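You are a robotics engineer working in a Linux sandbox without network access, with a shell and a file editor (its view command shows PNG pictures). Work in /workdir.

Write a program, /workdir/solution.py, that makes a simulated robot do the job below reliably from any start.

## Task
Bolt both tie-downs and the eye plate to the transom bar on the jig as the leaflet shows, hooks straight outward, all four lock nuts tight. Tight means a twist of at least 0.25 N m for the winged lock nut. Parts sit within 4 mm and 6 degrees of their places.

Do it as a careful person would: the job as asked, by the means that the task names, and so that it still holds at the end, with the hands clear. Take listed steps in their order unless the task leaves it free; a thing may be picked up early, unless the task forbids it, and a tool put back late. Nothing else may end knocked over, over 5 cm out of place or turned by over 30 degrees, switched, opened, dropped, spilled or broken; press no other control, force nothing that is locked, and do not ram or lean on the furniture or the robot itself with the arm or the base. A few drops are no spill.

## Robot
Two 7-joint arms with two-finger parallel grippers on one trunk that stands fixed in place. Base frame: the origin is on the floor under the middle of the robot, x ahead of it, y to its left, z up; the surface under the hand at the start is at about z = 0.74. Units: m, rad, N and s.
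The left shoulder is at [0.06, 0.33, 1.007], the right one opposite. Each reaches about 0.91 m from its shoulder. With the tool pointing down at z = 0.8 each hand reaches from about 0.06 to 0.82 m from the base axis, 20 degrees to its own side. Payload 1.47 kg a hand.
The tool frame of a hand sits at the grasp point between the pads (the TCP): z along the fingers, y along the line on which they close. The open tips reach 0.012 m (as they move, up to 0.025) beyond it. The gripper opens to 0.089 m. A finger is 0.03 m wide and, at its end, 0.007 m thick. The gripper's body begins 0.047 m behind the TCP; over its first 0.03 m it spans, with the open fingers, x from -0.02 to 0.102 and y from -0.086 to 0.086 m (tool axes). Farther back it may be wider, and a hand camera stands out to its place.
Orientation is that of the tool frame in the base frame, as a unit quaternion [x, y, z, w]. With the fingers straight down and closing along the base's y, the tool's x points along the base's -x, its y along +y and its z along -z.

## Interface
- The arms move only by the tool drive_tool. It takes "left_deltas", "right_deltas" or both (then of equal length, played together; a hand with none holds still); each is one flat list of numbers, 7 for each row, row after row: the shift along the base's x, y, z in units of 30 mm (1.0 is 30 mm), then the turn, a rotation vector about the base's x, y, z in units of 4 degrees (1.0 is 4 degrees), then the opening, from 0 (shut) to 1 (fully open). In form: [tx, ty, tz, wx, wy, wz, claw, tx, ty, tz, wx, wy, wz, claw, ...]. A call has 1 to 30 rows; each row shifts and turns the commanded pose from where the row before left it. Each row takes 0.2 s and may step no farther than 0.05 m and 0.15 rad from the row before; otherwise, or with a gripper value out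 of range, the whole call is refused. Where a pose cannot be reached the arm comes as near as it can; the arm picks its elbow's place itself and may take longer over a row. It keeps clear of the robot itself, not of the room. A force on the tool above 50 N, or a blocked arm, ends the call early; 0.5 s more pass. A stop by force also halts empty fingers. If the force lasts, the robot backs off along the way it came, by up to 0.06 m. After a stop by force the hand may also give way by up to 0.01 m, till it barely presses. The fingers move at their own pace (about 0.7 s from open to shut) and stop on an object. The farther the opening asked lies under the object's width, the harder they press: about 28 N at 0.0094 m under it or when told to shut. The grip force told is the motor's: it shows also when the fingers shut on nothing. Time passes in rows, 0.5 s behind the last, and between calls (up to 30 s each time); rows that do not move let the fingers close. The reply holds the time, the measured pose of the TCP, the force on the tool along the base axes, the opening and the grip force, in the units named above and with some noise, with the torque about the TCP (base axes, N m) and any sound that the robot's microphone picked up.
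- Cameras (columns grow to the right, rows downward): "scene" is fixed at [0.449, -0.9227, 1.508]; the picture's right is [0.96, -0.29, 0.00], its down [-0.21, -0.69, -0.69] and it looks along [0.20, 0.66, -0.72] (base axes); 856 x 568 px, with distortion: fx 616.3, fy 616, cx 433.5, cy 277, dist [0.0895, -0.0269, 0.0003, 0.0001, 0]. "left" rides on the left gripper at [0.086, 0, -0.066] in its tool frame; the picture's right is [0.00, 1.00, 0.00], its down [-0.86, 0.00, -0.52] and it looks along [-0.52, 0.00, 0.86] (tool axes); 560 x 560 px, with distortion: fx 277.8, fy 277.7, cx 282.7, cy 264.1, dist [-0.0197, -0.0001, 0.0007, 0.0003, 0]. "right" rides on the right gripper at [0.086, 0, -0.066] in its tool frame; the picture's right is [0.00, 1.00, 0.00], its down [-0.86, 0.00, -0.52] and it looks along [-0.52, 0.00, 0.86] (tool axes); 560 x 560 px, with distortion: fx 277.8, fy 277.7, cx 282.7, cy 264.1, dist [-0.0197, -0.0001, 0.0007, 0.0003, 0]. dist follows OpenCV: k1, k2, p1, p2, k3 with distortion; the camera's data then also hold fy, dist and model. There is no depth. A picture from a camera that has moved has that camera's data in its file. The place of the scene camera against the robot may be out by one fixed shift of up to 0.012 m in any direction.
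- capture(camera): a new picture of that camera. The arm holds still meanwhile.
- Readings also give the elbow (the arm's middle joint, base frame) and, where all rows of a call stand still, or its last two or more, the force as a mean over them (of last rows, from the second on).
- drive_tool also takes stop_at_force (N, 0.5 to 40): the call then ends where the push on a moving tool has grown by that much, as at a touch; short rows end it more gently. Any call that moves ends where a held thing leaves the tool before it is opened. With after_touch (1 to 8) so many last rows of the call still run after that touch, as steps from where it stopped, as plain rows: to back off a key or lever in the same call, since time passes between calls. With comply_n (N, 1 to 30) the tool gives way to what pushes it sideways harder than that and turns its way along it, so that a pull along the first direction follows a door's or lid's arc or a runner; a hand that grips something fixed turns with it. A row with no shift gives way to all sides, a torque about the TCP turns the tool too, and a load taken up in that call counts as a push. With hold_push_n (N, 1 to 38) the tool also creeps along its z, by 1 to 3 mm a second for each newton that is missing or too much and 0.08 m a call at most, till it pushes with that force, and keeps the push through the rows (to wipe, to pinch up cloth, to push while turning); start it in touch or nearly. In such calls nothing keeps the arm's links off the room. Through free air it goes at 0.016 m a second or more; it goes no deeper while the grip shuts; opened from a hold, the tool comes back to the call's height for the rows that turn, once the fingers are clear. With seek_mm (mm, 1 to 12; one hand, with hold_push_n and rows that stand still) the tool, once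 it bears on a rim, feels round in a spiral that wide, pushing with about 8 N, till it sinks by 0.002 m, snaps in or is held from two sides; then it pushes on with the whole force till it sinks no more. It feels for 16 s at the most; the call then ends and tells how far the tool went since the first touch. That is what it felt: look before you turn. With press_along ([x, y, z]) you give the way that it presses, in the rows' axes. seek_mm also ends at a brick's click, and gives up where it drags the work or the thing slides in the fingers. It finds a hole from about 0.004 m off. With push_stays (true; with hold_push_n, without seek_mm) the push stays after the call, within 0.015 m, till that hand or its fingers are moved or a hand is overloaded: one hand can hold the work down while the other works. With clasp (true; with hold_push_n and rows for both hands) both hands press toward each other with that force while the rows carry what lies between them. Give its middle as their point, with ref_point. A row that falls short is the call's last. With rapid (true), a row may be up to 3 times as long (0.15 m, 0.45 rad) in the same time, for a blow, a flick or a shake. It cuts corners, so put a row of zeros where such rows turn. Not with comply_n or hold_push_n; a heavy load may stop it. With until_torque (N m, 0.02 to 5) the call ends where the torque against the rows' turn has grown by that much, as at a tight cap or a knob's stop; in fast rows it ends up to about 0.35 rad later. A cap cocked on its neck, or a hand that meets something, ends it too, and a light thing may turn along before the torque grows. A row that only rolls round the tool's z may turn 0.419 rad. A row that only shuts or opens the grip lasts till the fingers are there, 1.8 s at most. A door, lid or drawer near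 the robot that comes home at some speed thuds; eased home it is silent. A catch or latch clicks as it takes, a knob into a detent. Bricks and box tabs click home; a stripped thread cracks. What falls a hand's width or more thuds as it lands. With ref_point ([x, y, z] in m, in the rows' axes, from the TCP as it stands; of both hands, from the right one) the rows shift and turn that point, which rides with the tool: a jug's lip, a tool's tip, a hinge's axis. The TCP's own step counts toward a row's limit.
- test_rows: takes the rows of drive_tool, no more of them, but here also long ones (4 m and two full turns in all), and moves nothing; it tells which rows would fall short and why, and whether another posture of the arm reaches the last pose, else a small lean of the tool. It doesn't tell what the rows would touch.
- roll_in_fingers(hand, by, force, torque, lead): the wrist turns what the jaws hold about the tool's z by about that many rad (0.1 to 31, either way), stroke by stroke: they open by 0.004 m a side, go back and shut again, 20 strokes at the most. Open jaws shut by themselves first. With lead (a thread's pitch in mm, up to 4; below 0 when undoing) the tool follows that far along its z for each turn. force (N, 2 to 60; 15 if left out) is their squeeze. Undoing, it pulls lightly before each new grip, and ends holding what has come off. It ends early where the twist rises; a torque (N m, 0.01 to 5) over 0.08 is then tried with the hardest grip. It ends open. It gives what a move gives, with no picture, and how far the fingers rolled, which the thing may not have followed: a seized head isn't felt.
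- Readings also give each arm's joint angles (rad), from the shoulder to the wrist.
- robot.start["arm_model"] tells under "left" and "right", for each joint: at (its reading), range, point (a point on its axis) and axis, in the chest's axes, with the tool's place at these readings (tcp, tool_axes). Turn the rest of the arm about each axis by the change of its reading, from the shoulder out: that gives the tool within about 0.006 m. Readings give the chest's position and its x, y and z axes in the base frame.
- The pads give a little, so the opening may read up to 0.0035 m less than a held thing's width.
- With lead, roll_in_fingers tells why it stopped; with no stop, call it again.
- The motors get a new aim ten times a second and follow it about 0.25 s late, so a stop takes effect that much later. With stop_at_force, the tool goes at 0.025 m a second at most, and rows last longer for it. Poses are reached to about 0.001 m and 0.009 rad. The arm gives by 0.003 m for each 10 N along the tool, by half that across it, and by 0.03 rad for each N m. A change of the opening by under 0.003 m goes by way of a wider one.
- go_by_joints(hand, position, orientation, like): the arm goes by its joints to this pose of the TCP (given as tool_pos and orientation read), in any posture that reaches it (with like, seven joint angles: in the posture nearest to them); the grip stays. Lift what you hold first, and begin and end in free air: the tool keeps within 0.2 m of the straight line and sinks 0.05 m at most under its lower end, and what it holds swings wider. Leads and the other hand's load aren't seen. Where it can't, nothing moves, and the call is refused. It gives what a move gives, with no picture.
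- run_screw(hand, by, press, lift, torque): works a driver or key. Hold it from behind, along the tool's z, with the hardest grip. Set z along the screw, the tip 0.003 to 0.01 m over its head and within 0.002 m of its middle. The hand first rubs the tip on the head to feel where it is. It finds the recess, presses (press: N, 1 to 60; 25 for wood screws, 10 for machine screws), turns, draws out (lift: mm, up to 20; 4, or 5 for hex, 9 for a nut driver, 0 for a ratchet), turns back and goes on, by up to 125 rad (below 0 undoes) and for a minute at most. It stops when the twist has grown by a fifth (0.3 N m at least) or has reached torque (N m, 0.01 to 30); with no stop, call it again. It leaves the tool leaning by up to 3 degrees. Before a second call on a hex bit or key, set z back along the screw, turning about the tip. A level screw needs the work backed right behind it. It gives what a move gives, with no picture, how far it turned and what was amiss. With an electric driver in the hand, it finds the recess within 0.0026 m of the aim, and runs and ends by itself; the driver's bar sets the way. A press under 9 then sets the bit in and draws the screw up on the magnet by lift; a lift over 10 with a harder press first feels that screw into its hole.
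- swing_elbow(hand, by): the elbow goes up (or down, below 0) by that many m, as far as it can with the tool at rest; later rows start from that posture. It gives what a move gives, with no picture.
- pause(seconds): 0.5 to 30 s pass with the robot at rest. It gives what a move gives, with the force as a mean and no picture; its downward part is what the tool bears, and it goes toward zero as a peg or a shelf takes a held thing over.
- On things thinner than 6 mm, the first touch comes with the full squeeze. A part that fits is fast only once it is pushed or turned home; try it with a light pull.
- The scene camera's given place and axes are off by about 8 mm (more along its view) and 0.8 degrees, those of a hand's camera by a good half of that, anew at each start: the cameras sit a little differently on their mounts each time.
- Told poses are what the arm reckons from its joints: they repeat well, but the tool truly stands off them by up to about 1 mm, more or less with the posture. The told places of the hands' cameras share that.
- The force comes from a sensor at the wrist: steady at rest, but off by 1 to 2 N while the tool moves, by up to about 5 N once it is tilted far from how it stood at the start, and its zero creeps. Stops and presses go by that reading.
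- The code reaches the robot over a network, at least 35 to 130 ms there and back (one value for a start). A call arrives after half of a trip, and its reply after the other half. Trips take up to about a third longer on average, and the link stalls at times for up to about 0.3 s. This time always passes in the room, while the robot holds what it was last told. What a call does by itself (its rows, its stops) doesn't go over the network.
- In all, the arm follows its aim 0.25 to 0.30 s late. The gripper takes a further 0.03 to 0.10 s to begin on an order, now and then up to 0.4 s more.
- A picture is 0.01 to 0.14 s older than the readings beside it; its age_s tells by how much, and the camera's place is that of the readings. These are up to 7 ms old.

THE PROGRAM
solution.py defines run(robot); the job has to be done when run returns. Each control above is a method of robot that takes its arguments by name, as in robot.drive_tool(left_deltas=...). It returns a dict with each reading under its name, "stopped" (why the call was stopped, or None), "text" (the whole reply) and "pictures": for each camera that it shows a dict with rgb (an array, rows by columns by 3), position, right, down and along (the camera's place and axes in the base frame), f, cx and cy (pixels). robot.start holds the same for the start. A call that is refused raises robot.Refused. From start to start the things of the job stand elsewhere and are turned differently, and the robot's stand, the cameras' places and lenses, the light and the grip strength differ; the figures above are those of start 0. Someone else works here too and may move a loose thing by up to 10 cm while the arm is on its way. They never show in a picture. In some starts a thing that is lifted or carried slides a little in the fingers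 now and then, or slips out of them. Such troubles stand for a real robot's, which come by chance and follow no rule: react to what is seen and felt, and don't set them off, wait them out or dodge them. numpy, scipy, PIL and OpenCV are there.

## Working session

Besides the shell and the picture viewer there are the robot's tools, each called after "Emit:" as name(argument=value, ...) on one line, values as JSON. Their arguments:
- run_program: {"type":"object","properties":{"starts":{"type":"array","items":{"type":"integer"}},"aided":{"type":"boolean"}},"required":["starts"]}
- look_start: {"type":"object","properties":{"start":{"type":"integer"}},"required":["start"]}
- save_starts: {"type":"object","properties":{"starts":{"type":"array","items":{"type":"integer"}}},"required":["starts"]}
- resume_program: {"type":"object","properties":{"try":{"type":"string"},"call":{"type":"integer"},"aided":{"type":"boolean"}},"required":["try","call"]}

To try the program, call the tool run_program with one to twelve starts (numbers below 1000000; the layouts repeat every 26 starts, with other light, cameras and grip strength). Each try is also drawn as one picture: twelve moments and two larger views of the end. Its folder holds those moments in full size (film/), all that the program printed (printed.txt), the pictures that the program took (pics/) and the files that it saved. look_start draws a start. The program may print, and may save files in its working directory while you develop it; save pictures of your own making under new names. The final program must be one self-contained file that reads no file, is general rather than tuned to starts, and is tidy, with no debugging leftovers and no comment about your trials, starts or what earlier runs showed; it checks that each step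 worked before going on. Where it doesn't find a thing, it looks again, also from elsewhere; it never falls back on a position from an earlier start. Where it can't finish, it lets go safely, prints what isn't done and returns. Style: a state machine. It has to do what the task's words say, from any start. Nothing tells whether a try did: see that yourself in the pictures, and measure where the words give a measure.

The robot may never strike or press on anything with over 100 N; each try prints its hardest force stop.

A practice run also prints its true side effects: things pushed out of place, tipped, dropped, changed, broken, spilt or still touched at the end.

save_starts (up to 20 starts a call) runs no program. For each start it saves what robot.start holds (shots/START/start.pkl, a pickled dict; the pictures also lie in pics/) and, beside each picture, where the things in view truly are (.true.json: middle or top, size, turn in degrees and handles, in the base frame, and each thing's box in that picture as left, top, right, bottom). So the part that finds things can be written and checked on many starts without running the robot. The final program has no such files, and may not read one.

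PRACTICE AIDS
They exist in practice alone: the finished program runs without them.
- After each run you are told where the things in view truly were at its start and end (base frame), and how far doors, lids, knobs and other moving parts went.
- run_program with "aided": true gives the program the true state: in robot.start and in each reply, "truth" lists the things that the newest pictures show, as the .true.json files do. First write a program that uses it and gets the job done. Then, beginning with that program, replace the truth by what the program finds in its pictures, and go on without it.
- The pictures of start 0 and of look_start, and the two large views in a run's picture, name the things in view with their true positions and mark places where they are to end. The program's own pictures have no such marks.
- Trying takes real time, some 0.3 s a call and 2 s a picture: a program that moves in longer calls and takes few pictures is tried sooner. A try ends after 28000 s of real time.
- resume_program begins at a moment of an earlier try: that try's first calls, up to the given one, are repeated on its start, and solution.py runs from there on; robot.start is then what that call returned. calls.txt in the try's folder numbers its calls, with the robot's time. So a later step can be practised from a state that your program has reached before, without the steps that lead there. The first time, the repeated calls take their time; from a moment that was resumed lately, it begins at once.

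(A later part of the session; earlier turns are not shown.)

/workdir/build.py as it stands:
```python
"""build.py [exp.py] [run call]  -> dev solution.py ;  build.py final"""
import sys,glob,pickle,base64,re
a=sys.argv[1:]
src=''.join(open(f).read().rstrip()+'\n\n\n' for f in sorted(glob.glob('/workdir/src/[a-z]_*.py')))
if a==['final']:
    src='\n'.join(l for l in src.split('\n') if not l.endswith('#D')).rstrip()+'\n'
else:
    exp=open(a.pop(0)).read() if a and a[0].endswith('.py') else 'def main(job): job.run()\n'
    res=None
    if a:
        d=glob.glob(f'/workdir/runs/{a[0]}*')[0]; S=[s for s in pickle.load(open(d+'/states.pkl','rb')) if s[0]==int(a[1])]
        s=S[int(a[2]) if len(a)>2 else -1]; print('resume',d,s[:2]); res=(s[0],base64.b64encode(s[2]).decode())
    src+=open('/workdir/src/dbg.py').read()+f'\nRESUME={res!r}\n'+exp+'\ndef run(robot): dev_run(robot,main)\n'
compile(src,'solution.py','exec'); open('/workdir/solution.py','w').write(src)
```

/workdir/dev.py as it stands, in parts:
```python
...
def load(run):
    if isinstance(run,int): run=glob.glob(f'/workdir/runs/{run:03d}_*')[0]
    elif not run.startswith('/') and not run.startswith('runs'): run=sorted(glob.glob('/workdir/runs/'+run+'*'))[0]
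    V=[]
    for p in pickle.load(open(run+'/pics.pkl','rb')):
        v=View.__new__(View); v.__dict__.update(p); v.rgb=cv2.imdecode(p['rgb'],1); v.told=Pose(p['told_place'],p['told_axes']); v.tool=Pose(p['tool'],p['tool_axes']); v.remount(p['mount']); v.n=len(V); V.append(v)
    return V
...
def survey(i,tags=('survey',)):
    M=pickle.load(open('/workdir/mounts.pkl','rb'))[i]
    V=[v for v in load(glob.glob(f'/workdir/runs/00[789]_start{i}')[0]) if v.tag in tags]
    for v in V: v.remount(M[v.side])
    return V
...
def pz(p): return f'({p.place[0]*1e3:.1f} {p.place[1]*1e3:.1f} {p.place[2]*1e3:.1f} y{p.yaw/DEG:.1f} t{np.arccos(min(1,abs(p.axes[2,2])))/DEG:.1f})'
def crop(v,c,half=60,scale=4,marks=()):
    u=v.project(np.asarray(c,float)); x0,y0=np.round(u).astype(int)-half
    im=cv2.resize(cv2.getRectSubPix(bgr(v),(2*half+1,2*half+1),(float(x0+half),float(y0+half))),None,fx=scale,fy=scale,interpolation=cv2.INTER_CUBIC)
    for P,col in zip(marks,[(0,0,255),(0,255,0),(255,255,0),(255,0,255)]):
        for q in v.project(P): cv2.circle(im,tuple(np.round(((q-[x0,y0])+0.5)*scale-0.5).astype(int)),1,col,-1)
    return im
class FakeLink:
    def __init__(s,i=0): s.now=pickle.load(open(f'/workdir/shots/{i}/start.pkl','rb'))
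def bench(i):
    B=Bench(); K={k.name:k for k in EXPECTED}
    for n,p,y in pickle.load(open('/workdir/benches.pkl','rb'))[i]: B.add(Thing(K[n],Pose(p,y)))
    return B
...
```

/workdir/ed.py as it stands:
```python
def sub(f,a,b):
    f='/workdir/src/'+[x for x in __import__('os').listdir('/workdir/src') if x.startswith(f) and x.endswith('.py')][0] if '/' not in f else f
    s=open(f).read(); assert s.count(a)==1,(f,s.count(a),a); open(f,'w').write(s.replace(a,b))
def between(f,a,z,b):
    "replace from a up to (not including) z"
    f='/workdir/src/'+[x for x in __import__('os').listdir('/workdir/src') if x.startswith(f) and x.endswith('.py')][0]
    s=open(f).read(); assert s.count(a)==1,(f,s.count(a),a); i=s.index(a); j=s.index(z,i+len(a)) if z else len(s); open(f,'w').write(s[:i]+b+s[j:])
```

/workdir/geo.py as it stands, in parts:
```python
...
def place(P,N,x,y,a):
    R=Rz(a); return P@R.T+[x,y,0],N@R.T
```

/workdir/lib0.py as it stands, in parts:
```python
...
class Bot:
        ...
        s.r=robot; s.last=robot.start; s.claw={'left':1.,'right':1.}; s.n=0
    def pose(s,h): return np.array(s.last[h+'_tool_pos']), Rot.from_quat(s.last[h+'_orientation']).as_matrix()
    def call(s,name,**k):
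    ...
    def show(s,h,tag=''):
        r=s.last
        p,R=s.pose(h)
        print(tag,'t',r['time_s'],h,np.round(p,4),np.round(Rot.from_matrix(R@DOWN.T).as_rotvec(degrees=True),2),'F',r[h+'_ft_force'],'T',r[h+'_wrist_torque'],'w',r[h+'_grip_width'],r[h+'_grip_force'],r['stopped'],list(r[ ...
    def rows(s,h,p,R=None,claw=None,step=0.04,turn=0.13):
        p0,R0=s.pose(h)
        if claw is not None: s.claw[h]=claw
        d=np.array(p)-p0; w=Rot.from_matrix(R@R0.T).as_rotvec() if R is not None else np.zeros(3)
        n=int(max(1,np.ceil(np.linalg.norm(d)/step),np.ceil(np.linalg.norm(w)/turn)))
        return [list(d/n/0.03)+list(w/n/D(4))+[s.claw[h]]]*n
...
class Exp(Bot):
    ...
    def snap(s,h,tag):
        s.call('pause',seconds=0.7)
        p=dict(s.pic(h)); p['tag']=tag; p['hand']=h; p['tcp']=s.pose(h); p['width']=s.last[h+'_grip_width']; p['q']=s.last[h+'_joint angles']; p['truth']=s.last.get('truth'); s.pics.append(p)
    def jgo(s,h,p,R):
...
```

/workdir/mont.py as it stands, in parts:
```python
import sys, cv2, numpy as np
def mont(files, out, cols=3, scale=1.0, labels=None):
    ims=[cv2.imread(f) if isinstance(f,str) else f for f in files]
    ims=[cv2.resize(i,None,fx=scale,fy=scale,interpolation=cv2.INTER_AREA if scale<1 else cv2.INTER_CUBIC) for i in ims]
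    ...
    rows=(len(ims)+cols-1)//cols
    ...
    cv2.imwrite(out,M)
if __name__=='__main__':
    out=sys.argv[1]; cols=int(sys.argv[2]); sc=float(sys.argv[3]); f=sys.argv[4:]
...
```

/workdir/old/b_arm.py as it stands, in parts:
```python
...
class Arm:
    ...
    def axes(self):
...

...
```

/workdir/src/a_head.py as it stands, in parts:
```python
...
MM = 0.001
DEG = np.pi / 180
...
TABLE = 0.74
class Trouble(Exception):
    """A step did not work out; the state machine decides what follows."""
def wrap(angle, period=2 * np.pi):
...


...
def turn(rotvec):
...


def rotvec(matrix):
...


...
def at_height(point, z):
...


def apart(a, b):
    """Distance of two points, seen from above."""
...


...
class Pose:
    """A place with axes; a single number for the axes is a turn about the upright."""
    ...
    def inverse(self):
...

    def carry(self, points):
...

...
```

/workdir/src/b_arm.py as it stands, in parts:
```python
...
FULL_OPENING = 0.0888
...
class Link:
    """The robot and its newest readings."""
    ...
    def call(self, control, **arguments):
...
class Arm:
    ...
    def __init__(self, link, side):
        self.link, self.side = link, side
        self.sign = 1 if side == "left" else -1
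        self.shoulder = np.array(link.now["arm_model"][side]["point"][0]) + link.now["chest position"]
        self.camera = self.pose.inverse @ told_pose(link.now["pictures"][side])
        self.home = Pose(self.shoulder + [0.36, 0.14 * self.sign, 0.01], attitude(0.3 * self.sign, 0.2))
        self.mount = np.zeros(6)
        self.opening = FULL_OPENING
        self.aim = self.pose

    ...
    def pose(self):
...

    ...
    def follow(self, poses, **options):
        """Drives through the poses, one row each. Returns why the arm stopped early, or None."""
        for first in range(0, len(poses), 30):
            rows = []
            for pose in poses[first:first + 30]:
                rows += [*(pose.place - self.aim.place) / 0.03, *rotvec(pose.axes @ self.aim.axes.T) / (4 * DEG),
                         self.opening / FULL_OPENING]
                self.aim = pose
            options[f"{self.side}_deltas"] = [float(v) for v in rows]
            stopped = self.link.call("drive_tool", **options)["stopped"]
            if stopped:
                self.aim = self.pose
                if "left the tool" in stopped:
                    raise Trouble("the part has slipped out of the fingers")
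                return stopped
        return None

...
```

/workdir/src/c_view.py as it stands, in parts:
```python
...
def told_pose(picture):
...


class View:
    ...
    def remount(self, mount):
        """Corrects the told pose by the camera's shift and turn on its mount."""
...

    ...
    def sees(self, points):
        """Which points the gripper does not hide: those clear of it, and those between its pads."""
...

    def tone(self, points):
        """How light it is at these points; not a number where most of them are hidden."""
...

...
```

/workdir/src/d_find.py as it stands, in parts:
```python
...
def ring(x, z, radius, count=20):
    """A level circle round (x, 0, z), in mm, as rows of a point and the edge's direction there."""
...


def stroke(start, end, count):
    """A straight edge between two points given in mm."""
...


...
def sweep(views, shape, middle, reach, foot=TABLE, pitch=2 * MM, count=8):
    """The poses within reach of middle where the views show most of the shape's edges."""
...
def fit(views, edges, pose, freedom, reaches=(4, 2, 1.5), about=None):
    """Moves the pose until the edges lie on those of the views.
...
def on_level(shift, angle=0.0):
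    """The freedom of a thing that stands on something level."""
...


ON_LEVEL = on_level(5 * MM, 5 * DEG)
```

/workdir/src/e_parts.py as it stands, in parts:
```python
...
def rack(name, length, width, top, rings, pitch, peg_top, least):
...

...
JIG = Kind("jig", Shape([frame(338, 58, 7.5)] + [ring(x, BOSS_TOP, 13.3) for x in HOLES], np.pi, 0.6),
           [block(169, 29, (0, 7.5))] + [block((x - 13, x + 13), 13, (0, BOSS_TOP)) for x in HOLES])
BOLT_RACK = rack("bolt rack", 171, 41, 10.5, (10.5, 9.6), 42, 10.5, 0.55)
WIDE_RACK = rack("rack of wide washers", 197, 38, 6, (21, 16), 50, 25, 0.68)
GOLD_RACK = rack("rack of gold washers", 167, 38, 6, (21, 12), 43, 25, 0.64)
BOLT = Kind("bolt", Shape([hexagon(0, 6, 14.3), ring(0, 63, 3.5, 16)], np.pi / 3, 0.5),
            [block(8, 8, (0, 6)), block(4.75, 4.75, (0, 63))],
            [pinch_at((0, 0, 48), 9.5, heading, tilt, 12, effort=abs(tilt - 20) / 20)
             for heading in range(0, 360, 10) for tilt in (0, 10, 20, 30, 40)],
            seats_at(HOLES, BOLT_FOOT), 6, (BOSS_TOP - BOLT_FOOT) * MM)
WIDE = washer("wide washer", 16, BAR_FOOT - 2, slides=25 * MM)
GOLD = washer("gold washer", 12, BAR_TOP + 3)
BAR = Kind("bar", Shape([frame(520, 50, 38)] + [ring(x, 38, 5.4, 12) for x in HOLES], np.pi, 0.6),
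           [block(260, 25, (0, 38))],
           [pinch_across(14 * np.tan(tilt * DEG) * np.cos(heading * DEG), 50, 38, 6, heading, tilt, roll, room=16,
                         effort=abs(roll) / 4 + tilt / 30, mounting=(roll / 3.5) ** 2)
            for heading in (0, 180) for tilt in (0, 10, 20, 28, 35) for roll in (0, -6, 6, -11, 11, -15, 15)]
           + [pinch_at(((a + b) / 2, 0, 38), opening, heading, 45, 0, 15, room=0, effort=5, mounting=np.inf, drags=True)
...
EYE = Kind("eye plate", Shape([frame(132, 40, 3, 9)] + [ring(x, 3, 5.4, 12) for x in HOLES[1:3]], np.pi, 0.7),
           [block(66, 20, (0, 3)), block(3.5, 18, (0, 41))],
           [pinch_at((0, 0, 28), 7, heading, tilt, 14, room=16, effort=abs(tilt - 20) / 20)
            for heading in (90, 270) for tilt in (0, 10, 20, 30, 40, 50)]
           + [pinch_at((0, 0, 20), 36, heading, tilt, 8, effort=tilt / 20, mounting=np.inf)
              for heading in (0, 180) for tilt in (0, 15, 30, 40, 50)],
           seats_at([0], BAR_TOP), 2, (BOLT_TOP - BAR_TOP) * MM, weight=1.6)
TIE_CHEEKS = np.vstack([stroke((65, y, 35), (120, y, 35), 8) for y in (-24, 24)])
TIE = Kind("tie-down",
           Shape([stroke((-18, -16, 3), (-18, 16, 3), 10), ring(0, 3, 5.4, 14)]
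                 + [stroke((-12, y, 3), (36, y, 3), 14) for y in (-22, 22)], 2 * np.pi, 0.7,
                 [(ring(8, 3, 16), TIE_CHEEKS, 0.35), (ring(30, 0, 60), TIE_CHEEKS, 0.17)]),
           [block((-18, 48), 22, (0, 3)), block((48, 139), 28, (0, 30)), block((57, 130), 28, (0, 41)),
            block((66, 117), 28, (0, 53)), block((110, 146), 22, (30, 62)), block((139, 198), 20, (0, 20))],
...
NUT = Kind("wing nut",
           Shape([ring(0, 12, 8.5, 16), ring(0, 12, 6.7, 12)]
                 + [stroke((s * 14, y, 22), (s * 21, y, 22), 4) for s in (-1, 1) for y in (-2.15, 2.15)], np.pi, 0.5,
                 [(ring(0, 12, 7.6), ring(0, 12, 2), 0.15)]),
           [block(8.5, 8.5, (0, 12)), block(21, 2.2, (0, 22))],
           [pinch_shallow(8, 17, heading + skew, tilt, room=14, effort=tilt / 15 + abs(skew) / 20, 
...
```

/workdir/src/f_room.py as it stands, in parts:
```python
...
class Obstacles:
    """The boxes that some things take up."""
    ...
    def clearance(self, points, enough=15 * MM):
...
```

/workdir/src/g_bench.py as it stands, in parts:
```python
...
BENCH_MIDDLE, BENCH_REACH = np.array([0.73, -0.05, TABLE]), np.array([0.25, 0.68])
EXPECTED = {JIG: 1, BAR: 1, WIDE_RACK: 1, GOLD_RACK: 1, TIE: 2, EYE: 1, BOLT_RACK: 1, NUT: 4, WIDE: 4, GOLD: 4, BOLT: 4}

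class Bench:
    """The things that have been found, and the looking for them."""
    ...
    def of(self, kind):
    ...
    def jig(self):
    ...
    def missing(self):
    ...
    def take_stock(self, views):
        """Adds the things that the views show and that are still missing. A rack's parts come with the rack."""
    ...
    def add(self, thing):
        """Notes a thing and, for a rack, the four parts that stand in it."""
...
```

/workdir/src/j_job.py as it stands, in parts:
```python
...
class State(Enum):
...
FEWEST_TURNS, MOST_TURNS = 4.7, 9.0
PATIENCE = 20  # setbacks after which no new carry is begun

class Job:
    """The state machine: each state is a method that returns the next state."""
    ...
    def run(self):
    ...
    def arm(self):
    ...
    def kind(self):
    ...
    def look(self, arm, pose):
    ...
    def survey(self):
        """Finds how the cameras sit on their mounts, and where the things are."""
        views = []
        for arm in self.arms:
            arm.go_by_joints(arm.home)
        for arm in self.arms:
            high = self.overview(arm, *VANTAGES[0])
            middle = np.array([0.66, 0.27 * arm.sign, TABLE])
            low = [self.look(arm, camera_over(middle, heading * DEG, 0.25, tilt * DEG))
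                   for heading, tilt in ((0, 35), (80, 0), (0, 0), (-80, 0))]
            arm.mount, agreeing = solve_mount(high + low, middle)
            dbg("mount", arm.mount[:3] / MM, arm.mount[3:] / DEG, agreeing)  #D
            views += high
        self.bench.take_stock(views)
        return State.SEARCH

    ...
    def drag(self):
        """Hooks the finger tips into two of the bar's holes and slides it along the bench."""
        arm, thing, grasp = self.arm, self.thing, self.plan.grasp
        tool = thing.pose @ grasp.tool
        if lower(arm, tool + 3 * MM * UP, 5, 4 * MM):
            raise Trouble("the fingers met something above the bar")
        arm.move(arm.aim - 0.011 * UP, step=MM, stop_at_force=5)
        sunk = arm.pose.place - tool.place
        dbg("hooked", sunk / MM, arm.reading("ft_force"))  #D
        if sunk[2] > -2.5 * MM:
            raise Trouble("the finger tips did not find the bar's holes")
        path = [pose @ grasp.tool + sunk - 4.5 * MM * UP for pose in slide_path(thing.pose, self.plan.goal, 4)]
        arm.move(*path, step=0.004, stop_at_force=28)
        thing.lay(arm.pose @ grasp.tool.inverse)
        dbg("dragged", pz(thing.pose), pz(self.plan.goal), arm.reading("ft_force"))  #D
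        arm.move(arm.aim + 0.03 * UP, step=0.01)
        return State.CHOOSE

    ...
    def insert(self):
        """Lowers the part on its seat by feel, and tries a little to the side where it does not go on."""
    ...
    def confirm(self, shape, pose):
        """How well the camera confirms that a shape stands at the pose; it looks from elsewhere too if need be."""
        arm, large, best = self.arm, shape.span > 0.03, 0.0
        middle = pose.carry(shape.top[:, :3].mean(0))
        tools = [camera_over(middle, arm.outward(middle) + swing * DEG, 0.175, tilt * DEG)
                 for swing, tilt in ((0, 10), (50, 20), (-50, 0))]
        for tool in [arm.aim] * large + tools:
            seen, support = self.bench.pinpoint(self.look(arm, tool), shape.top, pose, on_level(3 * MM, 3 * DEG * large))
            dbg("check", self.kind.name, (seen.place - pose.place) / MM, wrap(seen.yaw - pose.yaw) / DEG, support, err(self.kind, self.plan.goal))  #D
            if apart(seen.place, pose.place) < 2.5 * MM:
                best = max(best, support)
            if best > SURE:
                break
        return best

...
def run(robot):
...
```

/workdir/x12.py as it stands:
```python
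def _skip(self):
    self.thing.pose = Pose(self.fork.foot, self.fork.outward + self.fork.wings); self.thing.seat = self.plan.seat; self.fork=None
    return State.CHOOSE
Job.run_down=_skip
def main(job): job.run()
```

```bash
cd /workdir && python3 - <<'EOF'
from ed import *
sub('j_','''        for tool in [arm.aim] * large + tools:
            seen, support = self.bench.pinpoint(self.look(arm, tool), shape.top, pose, on_level(3 * MM, 3 * DEG * large))
''','''        for tool in [arm.aim, *tools] if large else tools:
            view = self.look(arm, tool)
            seen, support = self.bench.pinpoint(view, shape.top, pose, on_level(3 * MM, 3 * DEG * large))
''')
EOF
grep -n "tie-down\|missing" runs/024_start86/log.txt | head -30; grep -h "check \|mount " runs/024_start5*/log.txt | head
cat > fake.py <<'EOF'
"""offline smoke test of the state machine: fake.py layout [seed]  (seed>0 injects failures)"""
from dev import *
import random, io, contextlib
def checkpoint(*a): pass
def err(*a): return ''
class Refused(Exception): pass
class Robot:
    Refused=Refused
    def __init__(s,i,p):
        s.start=pickle.load(open(f'/workdir/shots/{i}/start.pkl','rb')); s.now=dict(s.start); s.p=p; s.n=0
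        s.pose={k:Pose(s.start[k+'_tool_pos'],Rotation.from_quat(s.start[k+'_orientation']).as_matrix()) for k in('left','right')}
        s.cam={k:s.pose[k].inverse@told_pose(s.start['pictures'][k]) for k in s.pose}
    def reply(s,stopped=None):
        s.n+=1; r=dict(s.now); r['stopped']=stopped; r['time_s']=s.n
        for k,p in s.pose.items():
            r[k+'_tool_pos']=p.place.tolist(); r[k+'_orientation']=Rotation.from_matrix(p.axes).as_quat().tolist(); r[k+'_joint angles']=[0,0,1.1*(random.random()<s.p),0,0,0,0]
            f=s.job.fork; r[k+'_wrist_torque']=(-p.axes[:,2]*(max(0,f.turns-5.8)*8 if f and f.engaged else 0)).tolist()
        s.now=r; return r
    def go_by_joints(s,hand,position,orientation,like): s.pose[hand]=Pose(position,Rotation.from_quat(orientation).as_matrix()); return s.reply()
    def capture(s,camera):
        r=s.reply(); c=s.pose[camera]@s.cam[camera]
        r['pictures']={camera:dict(s.start['pictures'][camera],position=c.place,right=c.axes[:,0],down=c.axes[:,1],along=c.axes[:,2])}; return r
    def drive_tool(s,**a):
        k='left' if 'left_deltas' in a else 'right'; rows=np.reshape(a[k+'_deltas'],(-1,7)); j=s.job; stop=None
        assert 1<=len(rows)<=30 and (rows[:,6]>=0).all() and (rows[:,6]<=1).all()
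        for r in rows:
            lim=0.419 if np.linalg.norm(np.cross(r[3:6],s.pose[k].axes[:,2]))<0.05*np.linalg.norm(r[3:6]) else 0.15
            if np.linalg.norm(r[:3])*.03>.05 or np.linalg.norm(r[3:6])*4*DEG>lim: print('ROW TOO LONG',j.state,r); raise Refused('row')
        if j.state is State.THREAD and rows[0,2]>0 and 'stop_at_force' in a and random.random()>3*s.p: rows=rows[:0]; stop='pull'
        elif random.random()<s.p/4: rows=rows[:len(rows)//2]; stop=random.choice(['force','a thing has left the tool' if j.held else 'blocked'])
        for r in rows: s.pose[k]=Pose(s.pose[k].place+r[:3]*.03,turn(r[3:6]*4*DEG)@s.pose[k].axes)
        w=a[k+'_deltas'][-1]*FULL_OPENING
        if (j.held or j.state is State.PICK) and j.arm.side==k and not (stop and 'left' in stop): w=max(w,j.plan.grasp.width-MM)
        s.now[k+'_grip_width']=w
        return s.reply(stop)
def trial(i,seed):
    random.seed(seed); R=Robot(i,0.03*(seed>0)); j=R.job=Job(Link(R)); B=j.bench; true=bench(i); seen=set()
    globals()['solve_mount']=lambda v,m:(np.zeros(6),500)
    def stock(views):
        if not B.things: B.things+=true.things
        for t in true.things:
            if t not in B.things: t.rack=None; t.pose=Pose((0.55,-0.45,TABLE)); B.things.append(t)
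    B.take_stock=stock; B.review=lambda v:None
    pin=B.pinpoint
    def pinpoint(view,edges,pose,freedom,landmarks=()):
        if (j.state,j.kind) not in seen: seen.add((j.state,j.kind)); pin(view,edges,pose,freedom,landmarks)
        return pose,(0.9 if random.random()>(20 if j.state in(State.CHECK,State.CHECK_BOLT) else 2)*R.p*(seed%2)+R.p else random.choice([0.1,0.4]))
    B.pinpoint=pinpoint
    fa=B.find_again
    def again(t,views,m,r):
        if 'fa' not in seen: seen.add('fa'); p,k=t.pose,t.rack; fa(t,views,m,r); t.pose,t.rack=p,k
        if j.state is State.CHECK or apart(t.pose.place,B.jig.pose.place)<0.2 and not t.rack: return False
        t.pose=t.rack.pose@t.nook if t.rack else Pose(at_height(t.pose.place,TABLE),t.pose.yaw); return True
    B.find_again=again
    t0=time.time(); j.run(); print('== layout',i,'seed',seed,'calls',R.n,'setbacks',j.setbacks,round(time.time()-t0),'s')
if __name__=='__main__':
    for seed in map(int,sys.argv[2:] or [0]): trial(int(sys.argv[1]),seed)
EOF
export OMP_NUM_THREADS=1; (timeout 500 python3 fake.py 1 0 2 > /tmp/f1.txt 2>&1 &) ; timeout 500 python3 fake.py 13 1 3 2>&1 | tail -50; cat /tmp/f1.txt
```

```text
7:[34 65s]   candidate tie-down (696.0 -500.0 740.0 y4.5 t0.0) 0.98
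8:[34 65s]   candidate tie-down (682.0 -618.0 740.0 y-9.0 t0.0) 0.93
9:[34 65s]   candidate tie-down (642.0 336.0 740.0 y-90.0 t0.0) 0.93
10:[34 65s]   candidate tie-down (776.0 -632.0 740.0 y171.0 t0.0) 0.85
11:[34 65s]   candidate tie-down (566.0 354.0 740.0 y-85.5 t0.0) 0.77
12:[34 65s]   candidate tie-down (576.0 -304.0 740.0 y103.5 t0.0) 0.71
13:[34 65s]   candidate tie-down (568.0 186.0 740.0 y90.0 t0.0) 0.70
14:[34 65s]   candidate tie-down (546.0 -170.0 740.0 y-76.5 t0.0) 0.68
22:[34 65s] missing ['tie-down']
23:[50 103s]   candidate tie-down (696.0 -500.0 740.0 y4.5 t0.0) 0.98
24:[50 103s]   candidate tie-down (682.0 -618.0 740.0 y-9.0 t0.0) 0.95
25:[50 103s]   candidate tie-down (776.0 -632.0 740.0 y171.0 t0.0) 0.94
26:[50 103s]   candidate tie-down (640.0 334.0 740.0 y-90.0 t0.0) 0.79
27:[50 103s]   candidate tie-down (704.0 -622.0 740.0 y166.5 t0.0) 0.70
28:[50 103s] missing ['tie-down']
29:[64 126s]   candidate tie-down (696.0 -500.0 740.0 y4.5 t0.0) 0.98
30:[64 126s]   candidate tie-down (640.0 334.0 740.0 y-85.5 t0.0) 0.97
[16 30s] mount [-2.46 -0.87  0.97] [0.52 0.02 0.31] 1277
[34 64s] mount [-3.55 -2.12 10.13] [-0.3  -0.25  0.78] 1498
[16 31s] mount [-1.83 -2.53 -4.02] [-0.01 -0.22  0.22] 249
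[34 65s] mount [ 0.99 -2.95  4.23] [-0.51  0.05 -0.1 ] 2426
[16 30s] mount [3.64 0.22 1.8 ] [-0.21  0.31 -0.17] 455
[34 63s] mount [ 1.69 -0.64 13.21] [ 0.04 -0.   -0.19] 2657
[16 30s] mount [-0.58 -5.15 -2.78] [-0.07 -0.31  0.33] 1002
[34 63s] mount [ 1.91 -2.44  3.95] [ 0.05 -0.11 -0.5 ] 486
[16 31s] mount [ 0.56 -3.22  1.54] [-0.29 -0.   -0.18] 463
[34 64s] mount [1.15 1.6  9.84] [-0.58  0.05  0.5 ] 890
Traceback (most recent call last):
  File "/workdir/fake.py", line 57, in <module>
    for seed in map(int,sys.argv[2:] or [0]): trial(int(sys.argv[1]),seed)
                                              ~~~~~^^^^^^^^^^^^^^^^^^^^^^^
  File "/workdir/fake.py", line 55, in trial
    t0=time.time(); j.run(); print('== layout',i,'seed',seed,'calls',R.n,'setbacks',j.setbacks,round(time.time()-t0),'s')
                    ~~~~~^^
  File "/workdir/src/j_job.py", line 57, in run
    checkpoint(self, self.state.name)  #D
    ^^^^^^^^^^
NameError: name 'checkpoint' is not defined. Did you mean: 'breakpoint'?
Traceback (most recent call last):
  File "/workdir/fake.py", line 57, in <module>
    for seed in map(int,sys.argv[2:] or [0]): trial(int(sys.argv[1]),seed)
                                              ~~~~~^^^^^^^^^^^^^^^^^^^^^^^
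  File "/workdir/fake.py", line 55, in trial
    t0=time.time(); j.run(); print('== layout',i,'seed',seed,'calls',R.n,'setbacks',j.setbacks,round(time.time()-t0),'s')
                    ~~~~~^^
  File "/workdir/src/j_job.py", line 57, in run
    checkpoint(self, self.state.name)  #D
    ^^^^^^^^^^
NameError: name 'checkpoint' is not defined. Did you mean: 'breakpoint'?
```

```bash
cd /workdir && sed -i 's/^def checkpoint(\*a): pass/import dev; dev.checkpoint=lambda *a: None/; s/^def err(\*a): return ../dev.err=lambda *a: ""/; s/globals()\[.solve_mount.\]=/dev.solve_mount=/' fake.py
export OMP_NUM_THREADS=1; (timeout 500 python3 fake.py 1 0 2 > /tmp/f1.txt 2>&1 &) ; timeout 500 python3 fake.py 13 1 3 2>&1 | tail -60; cat /tmp/f1.txt
```

```text
run_down: drive_tool was refused: row
ROW TOO LONG State.RUN_DOWN [ 0.      0.      0.     -0.4235  0.1726  4.351   0.2027]
run_down: drive_tool was refused: row
ROW TOO LONG State.RUN_DOWN [ 0.      0.      0.      0.5218 -0.2126 -5.3606  0.1239]
run_down: drive_tool was refused: row
ROW TOO LONG State.RUN_DOWN [ 0.      0.      0.     -0.5218  0.2126  5.3606  0.2027]
run_down: drive_tool was refused: row
ROW TOO LONG State.RUN_DOWN [ 0.      0.      0.      0.5013 -0.2043 -5.1502  0.2027]
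run_down: drive_tool was refused: row
ROW TOO LONG State.RUN_DOWN [ 0.      0.      0.     -0.4235  0.1726  4.351   0.2027]
run_down: drive_tool was refused: row
ROW TOO LONG State.RUN_DOWN [ 0.      0.      0.      0.5129 -0.209  -5.2695  0.1239]
run_down: drive_tool was refused: row
ROW TOO LONG State.RUN_DOWN [ 0.      0.      0.     -0.5129  0.209   5.2695  0.2027]
run_down: drive_tool was refused: row
ROW TOO LONG State.RUN_DOWN [ 0.      0.      0.     -0.4235  0.1726  4.351   0.2027]
run_down: drive_tool was refused: row
ROW TOO LONG State.RUN_DOWN [ 0.      0.      0.     -0.4235  0.1726  4.351   0.2027]
run_down: drive_tool was refused: row
ROW TOO LONG State.RUN_DOWN [ 0.      0.      0.      0.5302 -0.216  -5.4468  0.1239]
run_down: drive_tool was refused: row
not done: 2 x wing nut not mounted
== layout 13 seed 1 calls 727 setbacks 25 20 s
approach: the bolt is not where it was seen
check_bolt: the bolt does not stand upright
check_bolt: the bolt does not stand upright
check_bolt: the bolt does not stand upright
approach: the bolt is not where it was seen
check_bolt: the bolt does not stand upright
check: the wide washer is not on its seat
check_bolt: the bolt does not stand upright
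check_bolt: the left arm was stopped on its way: force
check_bolt: the bolt does not stand upright
approach: the right arm was stopped on its way: force
insert: the part has slipped out of the fingers
check: the tie-down is not on its seat
approach: the tie-down is not where it was seen
pick: the fingers met something on their way down to the gold washer
ROW TOO LONG State.RUN_DOWN [ 0.      0.      0.     -0.7099 -0.3294  5.5683  0.2027]
run_down: drive_tool was refused: row
ROW TOO LONG State.RUN_DOWN [ 0.      0.     -0.      0.6538  0.3033 -5.1282  0.2027]
run_down: drive_tool was refused: row
ROW TOO LONG State.RUN_DOWN [ 0.      0.      0.      0.711   0.3299 -5.5768  0.1239]
run_down: drive_tool was refused: row
ROW TOO LONG State.RUN_DOWN [ 0.      0.      0.     -0.711  -0.3299  5.5768  0.2027]
run_down: drive_tool was refused: row
ROW TOO LONG State.RUN_DOWN [ 0.      0.      0.     -0.5523 -0.2563  4.3324  0.2027]
run_down: drive_tool was refused: row
ROW TOO LONG State.RUN_DOWN [ 0.      0.      0.     -0.5523 -0.2563  4.3324  0.2027]
run_down: drive_tool was refused: row
ROW TOO LONG State.RUN_DOWN [ 0.      0.      0.      0.7219  0.3349 -5.6624  0.1239]
run_down: drive_tool was refused: row
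ROW TOO LONG State.RUN_DOWN [ 0.      0.      0.     -0.7219 -0.3349  5.6624  0.2027]
run_down: drive_tool was refused: row
ROW TOO LONG State.RUN_DOWN [ 0.      0.      0.     -0.5523 -0.2563  4.3324  0.2027]
run_down: drive_tool was refused: row
ROW TOO LONG State.RUN_DOWN [ 0.      0.      0.     -0.5523 -0.2563  4.3324  0.2027]
run_down: drive_tool was refused: row
not done: 3 x wing nut not mounted
== layout 13 seed 3 calls 939 setbacks 25 24 s
```

```bash
cd /workdir && export OMP_NUM_THREADS=1 && cat > /tmp/t4.py <<'EOF'
import sys; sys.path.insert(0,'/workdir')
from dev import *
V=load('024_start86'); p=Pose((0.640,0.335,TABLE),-87*DEG); ims=[]
for v in V[:23]:
    if not v.sees(p.carry(TIE_CHEEKS[:,:3])).any(): continue
    st=[round(float(v.tone(p.carry(a[:,:3]))-v.tone(p.carry(b[:,:3]))),2) for a,b,_ in TIE.shape.contrasts]
    print(v.n,v.side,v.place,st)
    if v.place[2]>1.02 and len(ims)<6: ims.append(crop(v,p.carry([0.06,0,0.01]),100,2,[p.carry(TIE_CHEEKS[:,:3]),p.carry(ring(8,3,16)[:,:3]),p.carry(ring(30,0,60)[:,:3])]))
cv2.imwrite('/workdir/view/a.png',np.hstack(ims[:4]))
EOF
python3 /tmp/t4.py
```

```text
0 left [0.6117 0.4185 1.1458] [0.74, 0.27]
1 left [0.6114 0.169  1.1452] [0.87, 0.41]
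2 left [0.6444 0.2691 0.9845] [0.88, 0.33]
3 left [0.6811 0.3946 0.9495] [0.66, 0.02]
4 left [0.7877 0.2694 0.9502] [1.23, 0.69]
5 left [0.682  0.1441 0.9498] [0.64, 0.32]
8 right [ 0.6118 -0.0695  1.1509] [0.5, 0.22]
14 left [0.7578 0.1709 1.0425] [nan, nan]
18 left [0.6588 0.421  1.0916] [0.74, 0.11]
19 left [0.6595 0.1713 1.0919] [0.9, 0.38]
22 right [ 0.6646 -0.0704  1.0856] [nan, nan]
```

View /workdir/view/a.png

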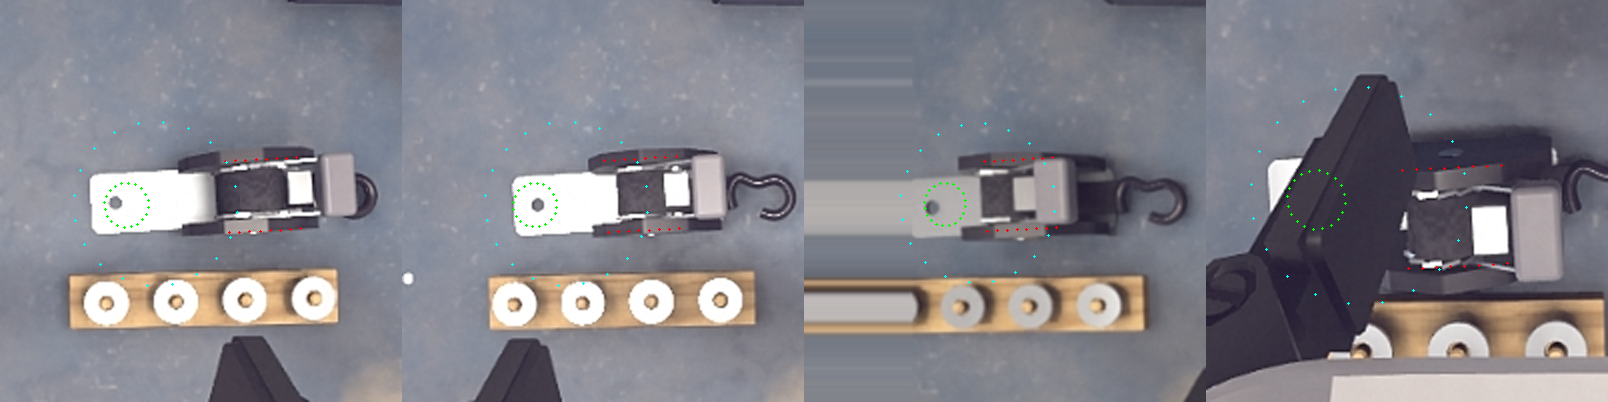

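```bash
cd /workdir && export OMP_NUM_THREADS=1 && python3 - <<'EOF'
s=open('fake.py').read()
a=s.index("        for r in rows:\n            lim="); b=s.index("        if j.state is State.THREAD")
s=s[:a]+'''        ax=s.pose[k].axes
        for r in rows:
            lim=0.419 if np.linalg.norm(np.cross(r[3:6],ax[:,2]))<0.02*np.linalg.norm(r[3:6]) and np.linalg.norm(r[:3])<0.01 else 0.15
            if np.linalg.norm(r[:3])*.03>.05 or np.linalg.norm(r[3:6])*4*DEG>lim: print('ROW TOO LONG',j.state,r); raise Refused('row')
            ax=turn(r[3:6]*4*DEG)@ax
'''+s[b:]
open('fake.py','w').write(s)
EOF
cat >> dev.py <<'EOF'
def surveys():
    "(name, layout, overview views) of all runs that have a survey"
    for i in range(26): yield f'007_{i}',i,lambda i=i:survey(i)
    seen=set()
    for d in sorted(glob.glob('/workdir/runs/0[12][0-9]_start*'),reverse=True):
        n=int(d.split('start')[1])
        if n<26 or n in seen or int(d.split('/')[-1][:3])<16 or not os.path.exists(d+'/log.txt') or open(d+'/log.txt').read().count('] mount')<2: continue
        seen.add(n)
        def get(d=d):
            import re
            M=[np.array(re.sub(r'[\[\]]',' ',l.split('mount')[1]).split()[:6],float)*np.r_[[MM]*3,[DEG]*3] for l in open(d+'/log.txt') if '] mount' in l][:2]
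            V=[v for v in load(d)[:13] if v.place[2]>1.1]
            for v in V: v.remount(M[v.side=='right'])
            return V
        yield d.split('/')[-1],n%26,get
EOF
cat > /tmp/t5.py <<'EOF'
import sys; sys.path.insert(0,'/workdir')
from dev import *
import multiprocessing as mp
S=list(surveys())
def one(k):
    name,i,get=S[k]; V=get(); B=bench(i); out=[]
    for K in (TIE,EYE,NUT):
        for pose,score in sweep(V,K.shape,BENCH_MIDDLE,BENCH_REACH,TABLE,2*MM if K.shape.span>.03 else 1.25*MM,count=12):
            if score<K.shape.least-0.12: break
            p,sup=fit(V,K.shape.edges,pose,ON_LEVEL)
            true=any(apart(t.pose.place,p.place)<6*MM and abs(wrap(t.pose.yaw-p.yaw,K.shape.period))<(.1 if K is not NUT else .5) for t in B.of(K))
            on=[t.kind.name for t in B.things if t.rack is None and Obstacles([t]).clearance(at_height(p.carry(K.blocks[0].mean(0)),TABLE+5*MM)[None])<4*MM]
            out.append((name,K.name,true,on,score,sup,p.place,p.yaw,pose.place,pose.yaw))
    return out
with mp.Pool(2) as p: R=p.map(one,range(len(S)),1)
pickle.dump(R,open('/workdir/cands2.pkl','wb')); print(len(R))
EOF
timeout 560 python3 /tmp/t5.py
```

```text
56
```

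```bash
cd /workdir && export OMP_NUM_THREADS=1 && cat > /tmp/t6.py <<'EOF'
import sys; sys.path.insert(0,'/workdir')
from dev import *
R=pickle.load(open('/workdir/cands2.pkl','rb')); S=list(surveys())
SP=np.vstack([stroke((72,y,40),(98,y,40),5) for y in (-8,0,8)])
rows=[]
def med(V,p,a,b):
    s=np.array([v.tone(p.carry(a[:,:3]))-v.tone(p.carry(b[:,:3])) for v in V]); return np.nan if np.isnan(s).all() else np.nanmedian(s)
for (name,i,get),out in zip(S,R):
    V=get()
    for _,K,true,on,score,sup,pl,yaw,pl0,yaw0 in out:
        p=Pose(pl,yaw)
        if K=='tie-down': f=[med(V,p,a,b) for a,b in ((ring(8,3,16),TIE_CHEEKS),(ring(30,0,60),TIE_CHEEKS),(ring(8,3,16),SP),(ring(30,0,60),SP))]
        elif K=='wing nut': f=[med(V,p,ring(0,12,7.6),ring(0,12,2)),med(V,Pose(pl0,yaw0),ring(0,12,7.6),ring(0,12,2)),0,0]
        else: f=[0]*4
        rows.append((name,K,true,on,score,sup,*f))
pickle.dump(rows,open('/tmp/rows.pkl','wb'))
np.set_printoptions(precision=2)
for K in ('tie-down','eye plate','wing nut'):
    T=np.array([r[4:] for r in rows if r[1]==K and r[2]]); print(K,'true',len(T)); print(np.sort(T,0)[:5].T)
    for lab,sel in (('free',lambda on:not on),('on eye',lambda on:on==['eye plate']),('on tie',lambda on:on==['tie-down']),('bolt rack',lambda on:on==['bolt rack']),('on nut',lambda on:on==['wing nut'])):
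        F=np.array([r[4:] for r in rows if r[1]==K and not r[2] and sel(r[3])])
        if len(F): print(' false',lab,len(F)); print(-np.sort(-F,0)[:4].T[:2 if K=='eye plate' else 6 if K=='tie-down' else 4])
EOF
python3 /tmp/t6.py
```

```text
tie-down true 112
[[0.86 0.87 0.89 0.89 0.9 ]
 [0.92 0.93 0.94 0.94 0.94]
 [0.47 0.49 0.53 0.54 0.54]
 [0.17 0.17 0.18 0.19 0.22]
 [0.58 0.58 0.61 0.63 0.63]
 [0.32 0.33 0.34 0.34 0.34]]
 false free 15
[[0.93 0.88 0.88 0.87]
 [0.92 0.92 0.92 0.91]
 [0.06 0.04 0.03 0.03]
 [0.06 0.05 0.05 0.05]
 [0.07 0.05 0.04 0.03]
 [0.07 0.07 0.04 0.04]]
 false on eye 126
[[0.96 0.95 0.95 0.95]
 [0.96 0.96 0.96 0.96]
 [0.65 0.61 0.6  0.59]
 [0.13 0.12 0.12 0.12]
 [0.55 0.49 0.35 0.33]
 [0.29 0.1  0.1  0.1 ]]
 false bolt rack 96
[[ 0.79  0.75  0.75  0.74]
 [ 0.87  0.87  0.87  0.87]
 [ 0.38  0.38  0.37  0.36]
 [ 0.14  0.12  0.12  0.11]
 [ 0.25  0.2   0.14  0.13]
 [ 0.01 -0.05 -0.05 -0.05]]
eye plate true 56
[[0.81 0.81 0.82 0.83 0.83]
 [0.91 0.92 0.92 0.94 0.94]
 [0.   0.   0.   0.   0.  ]
 [0.   0.   0.   0.   0.  ]
 [0.   0.   0.   0.   0.  ]
 [0.   0.   0.   0.   0.  ]]
 false on tie 12
[[0.64 0.62 0.62 0.61]
 [0.51 0.5  0.49 0.48]]
 false bolt rack 55
[[0.63 0.63 0.63 0.62]
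 [0.82 0.81 0.81 0.79]]
wing nut true 224
[[0.57 0.6  0.62 0.62 0.62]
 [0.53 0.53 0.55 0.56 0.56]
 [0.21 0.23 0.26 0.26 0.28]
 [0.17 0.23 0.28 0.44 0.45]
 [0.   0.   0.   0.   0.  ]
 [0.   0.   0.   0.   0.  ]]
 false free 183
[[0.54 0.51 0.49 0.49]
 [0.58 0.57 0.56 0.54]
 [0.25 0.21 0.19 0.15]
 [0.3  0.27 0.24 0.24]]
 false on tie 15
[[0.46 0.45 0.43 0.43]
 [0.51 0.51 0.48 0.44]
 [0.27 0.2  0.18 0.14]
 [0.24 0.19 0.18 0.18]]
 false bolt rack 143
[[0.53 0.52 0.51 0.51]
 [0.65 0.62 0.62 0.6 ]
 [0.23 0.2  0.18 0.18]
 [0.22 0.18 0.18 0.18]]
```

```bash
cd /workdir && export OMP_NUM_THREADS=1 && python3 - <<'EOF'
from ed import *
sub('e_','TIE_CHEEKS = np.vstack([stroke((65, y, 35), (120, y, 35), 8) for y in (-24, 24)])','STRAP = np.vstack([stroke((72, y, 40), (98, y, 40), 5) for y in (-8, 0, 8)])')
sub('e_','[(ring(8, 3, 16), TIE_CHEEKS, 0.35), (ring(30, 0, 60), TIE_CHEEKS, 0.17)]','[(ring(8, 3, 16), STRAP, 0.38), (ring(30, 0, 60), STRAP, 0.16)]')
sub('g_','EXPECTED = {JIG: 1, BAR: 1, WIDE_RACK: 1, GOLD_RACK: 1, TIE: 2, EYE: 1, BOLT_RACK: 1, NUT: 4, WIDE: 4, GOLD: 4, BOLT: 4}',
 'EXPECTED = {JIG: 1, BAR: 1, WIDE_RACK: 1, GOLD_RACK: 1, EYE: 1, TIE: 2, BOLT_RACK: 1, NUT: 4,\n            WIDE: 4, GOLD: 4, BOLT: 4}  # the plainest first: what is found rules out its look-alikes')
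EOF
cat > /tmp/t7.py <<'EOF'
import sys; sys.path.insert(0,'/workdir')
from dev import *
import multiprocessing as mp
S=list(surveys())
def one(k):
    name,i,get=S[k]; V=get(); T=bench(i); B=Bench(); B.take_stock(V)
    bad=[(t.kind.name,pz(t.pose)) for t in B.things if t.rack is None and min(apart(t.pose.place,u.pose.place) for u in T.of(t.kind))>5*MM]
    return (name,[k.name for k in B.missing()],bad) if bad or B.missing() else None
with mp.Pool(2) as p: print([r for r in p.map(one,range(len(S)),1) if r])
EOF
timeout 570 python3 /tmp/t7.py
```

```text
[]
```

```bash
cd /workdir && export OMP_NUM_THREADS=1; (timeout 500 python3 fake.py 1 0 2 4 > /tmp/f1.txt 2>&1 &) ; timeout 500 python3 fake.py 13 1 3 6 2>&1 | cut -c1-110 | grep -v "^approach\|^check" | tail -40; sleep 5; grep -v "^approach\|^check" /tmp/f1.txt | cut -c1-110 | tail -40
```

```text
run_down: drive_tool was refused: row
ROW TOO LONG State.RUN_DOWN [  0.       0.       0.1669   0.       0.     -41.801    0.1239]
run_down: drive_tool was refused: row
ROW TOO LONG State.RUN_DOWN [ 0.      0.     -0.0246  0.      0.      3.199   0.2027]
run_down: drive_tool was refused: row
ROW TOO LONG State.RUN_DOWN [ 0.      0.     -0.0187  0.      0.      3.199   0.2027]
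run_down: drive_tool was refused: row
run_down: the fingers were stopped above the nut: force
ROW TOO LONG State.RUN_DOWN [ 0.      0.     -0.0246  0.      0.      3.199   0.2027]
run_down: drive_tool was refused: row
ROW TOO LONG State.RUN_DOWN [  0.       0.       0.1754   0.       0.     -41.801    0.1239]
run_down: drive_tool was refused: row
ROW TOO LONG State.RUN_DOWN [ 0.      0.     -0.0327 -0.4039 -0.1874  3.1679  0.2027]
run_down: drive_tool was refused: row
ROW TOO LONG State.RUN_DOWN [ 0.      0.     -0.0187 -0.4039 -0.1874  3.1679  0.2027]
run_down: drive_tool was refused: row
ROW TOO LONG State.RUN_DOWN [ 0.      0.     -0.0187 -0.4039 -0.1874  3.1679  0.2027]
run_down: drive_tool was refused: row
run_down: the fingers were stopped above the nut: blocked
ROW TOO LONG State.RUN_DOWN [ 0.      0.     -0.0246 -0.4039 -0.1874  3.1679  0.2027]
run_down: drive_tool was refused: row
ROW TOO LONG State.RUN_DOWN [ -0.0294  -0.0136   0.2057   5.2773   2.4484 -41.3942   0.1239]
run_down: drive_tool was refused: row
review: the left arm was stopped on its way: blocked
ROW TOO LONG State.RUN_DOWN [ 0.      0.     -0.0337 -0.3097  0.1262  3.1815  0.2027]
run_down: drive_tool was refused: row
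ROW TOO LONG State.RUN_DOWN [ -0.0217   0.0089   0.1895   4.0463  -1.6489 -41.572    0.1239]
run_down: drive_tool was refused: row
ROW TOO LONG State.RUN_DOWN [ 0.      0.     -0.0293 -0.1063 -0.0342  3.1971  0.2027]
run_down: drive_tool was refused: row
run_down: the fingers were stopped above the nut: blocked
ROW TOO LONG State.RUN_DOWN [ 0.      0.     -0.0246 -0.1063 -0.0342  3.1971  0.2027]
run_down: drive_tool was refused: row
run_down: the fingers were stopped above the nut: force
ROW TOO LONG State.RUN_DOWN [ 0.      0.     -0.0246 -0.1063 -0.0342  3.1971  0.2027]
run_down: drive_tool was refused: row
ROW TOO LONG State.RUN_DOWN [ 0.      0.     -0.0187 -0.1063 -0.0342  3.1971  0.2027]
run_down: drive_tool was refused: row
not done: 1 x wing nut not mounted
== layout 13 seed 6 calls 2239 setbacks 25 26 s
```

```bash
cd /workdir && export OMP_NUM_THREADS=1; pkill -f fake.py; python3 - <<'EOF'
from ed import *
between('b_','        for first in range(0, len(poses), 30):','            if stopped:','''        for first in range(0, len(poses), 30):
            rows, aim = [], self.aim
            for pose in poses[first:first + 30]:
                rows += [*(pose.place - aim.place) / 0.03, *rotvec(pose.axes @ aim.axes.T) / (4 * DEG),
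                         self.opening / FULL_OPENING]
                aim = pose
            options[f"{self.side}_deltas"] = [float(v) for v in rows]
            stopped = self.link.call("drive_tool", **options)["stopped"]
            self.aim = self.pose if stopped else aim
            if stopped and "left the tool" in stopped:
                raise Trouble("the part has slipped out of the fingers")
XX''')
sub('b_','''XX            if stopped:
                self.aim = self.pose
                if "left the tool" in stopped:
                    raise Trouble("the part has slipped out of the fingers")
                return stopped''','''            if stopped:
                return stopped''')
sub('/workdir/fake.py','np.linalg.norm(r[:3])<0.01','np.linalg.norm(r[:3])<0.04')
EOF
(timeout 200 python3 -u fake.py 1 0 2 4 > /tmp/f1.txt 2>&1 &) ; timeout 200 python3 -u fake.py 13 1 3 6 2>&1 | cut -c1-110 | grep -v "^approach\|^check" | tail -30; sleep 5; grep -v "^approach\|^check" /tmp/f1.txt | cut -c1-110 | tail -30
```

```text
run_down: the fingers were stopped above the nut: force
done: all parts are mounted and all four nuts are tight
== layout 13 seed 1 calls 860 setbacks 3 24 s
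insert: the part has slipped out of the fingers
pick: the fingers met something on their way down to the gold washer
done: all parts are mounted and all four nuts are tight
== layout 13 seed 3 calls 1177 setbacks 16 29 s
survey: the left arm was stopped on its way: blocked
pick: the part has slipped out of the fingers
run_down: the fingers were stopped above the nut: force
review: the right arm was stopped on its way: force
pick: the fingers met something on their way down to the wing nut
done: all parts are mounted and all four nuts are tight
== layout 13 seed 6 calls 773 setbacks 5 24 s
done: all parts are mounted and all four nuts are tight
== layout 1 seed 0 calls 699 setbacks 0 26 s
align: the left arm was stopped on its way: force
done: all parts are mounted and all four nuts are tight
== layout 1 seed 2 calls 746 setbacks 3 29 s
insert: the part has slipped out of the fingers
align: the right arm was stopped on its way: force
align: the part has slipped out of the fingers
```

```bash
cd /workdir && pkill -f fake.py; python3 build.py x12.py
```

```text
(no output)
```

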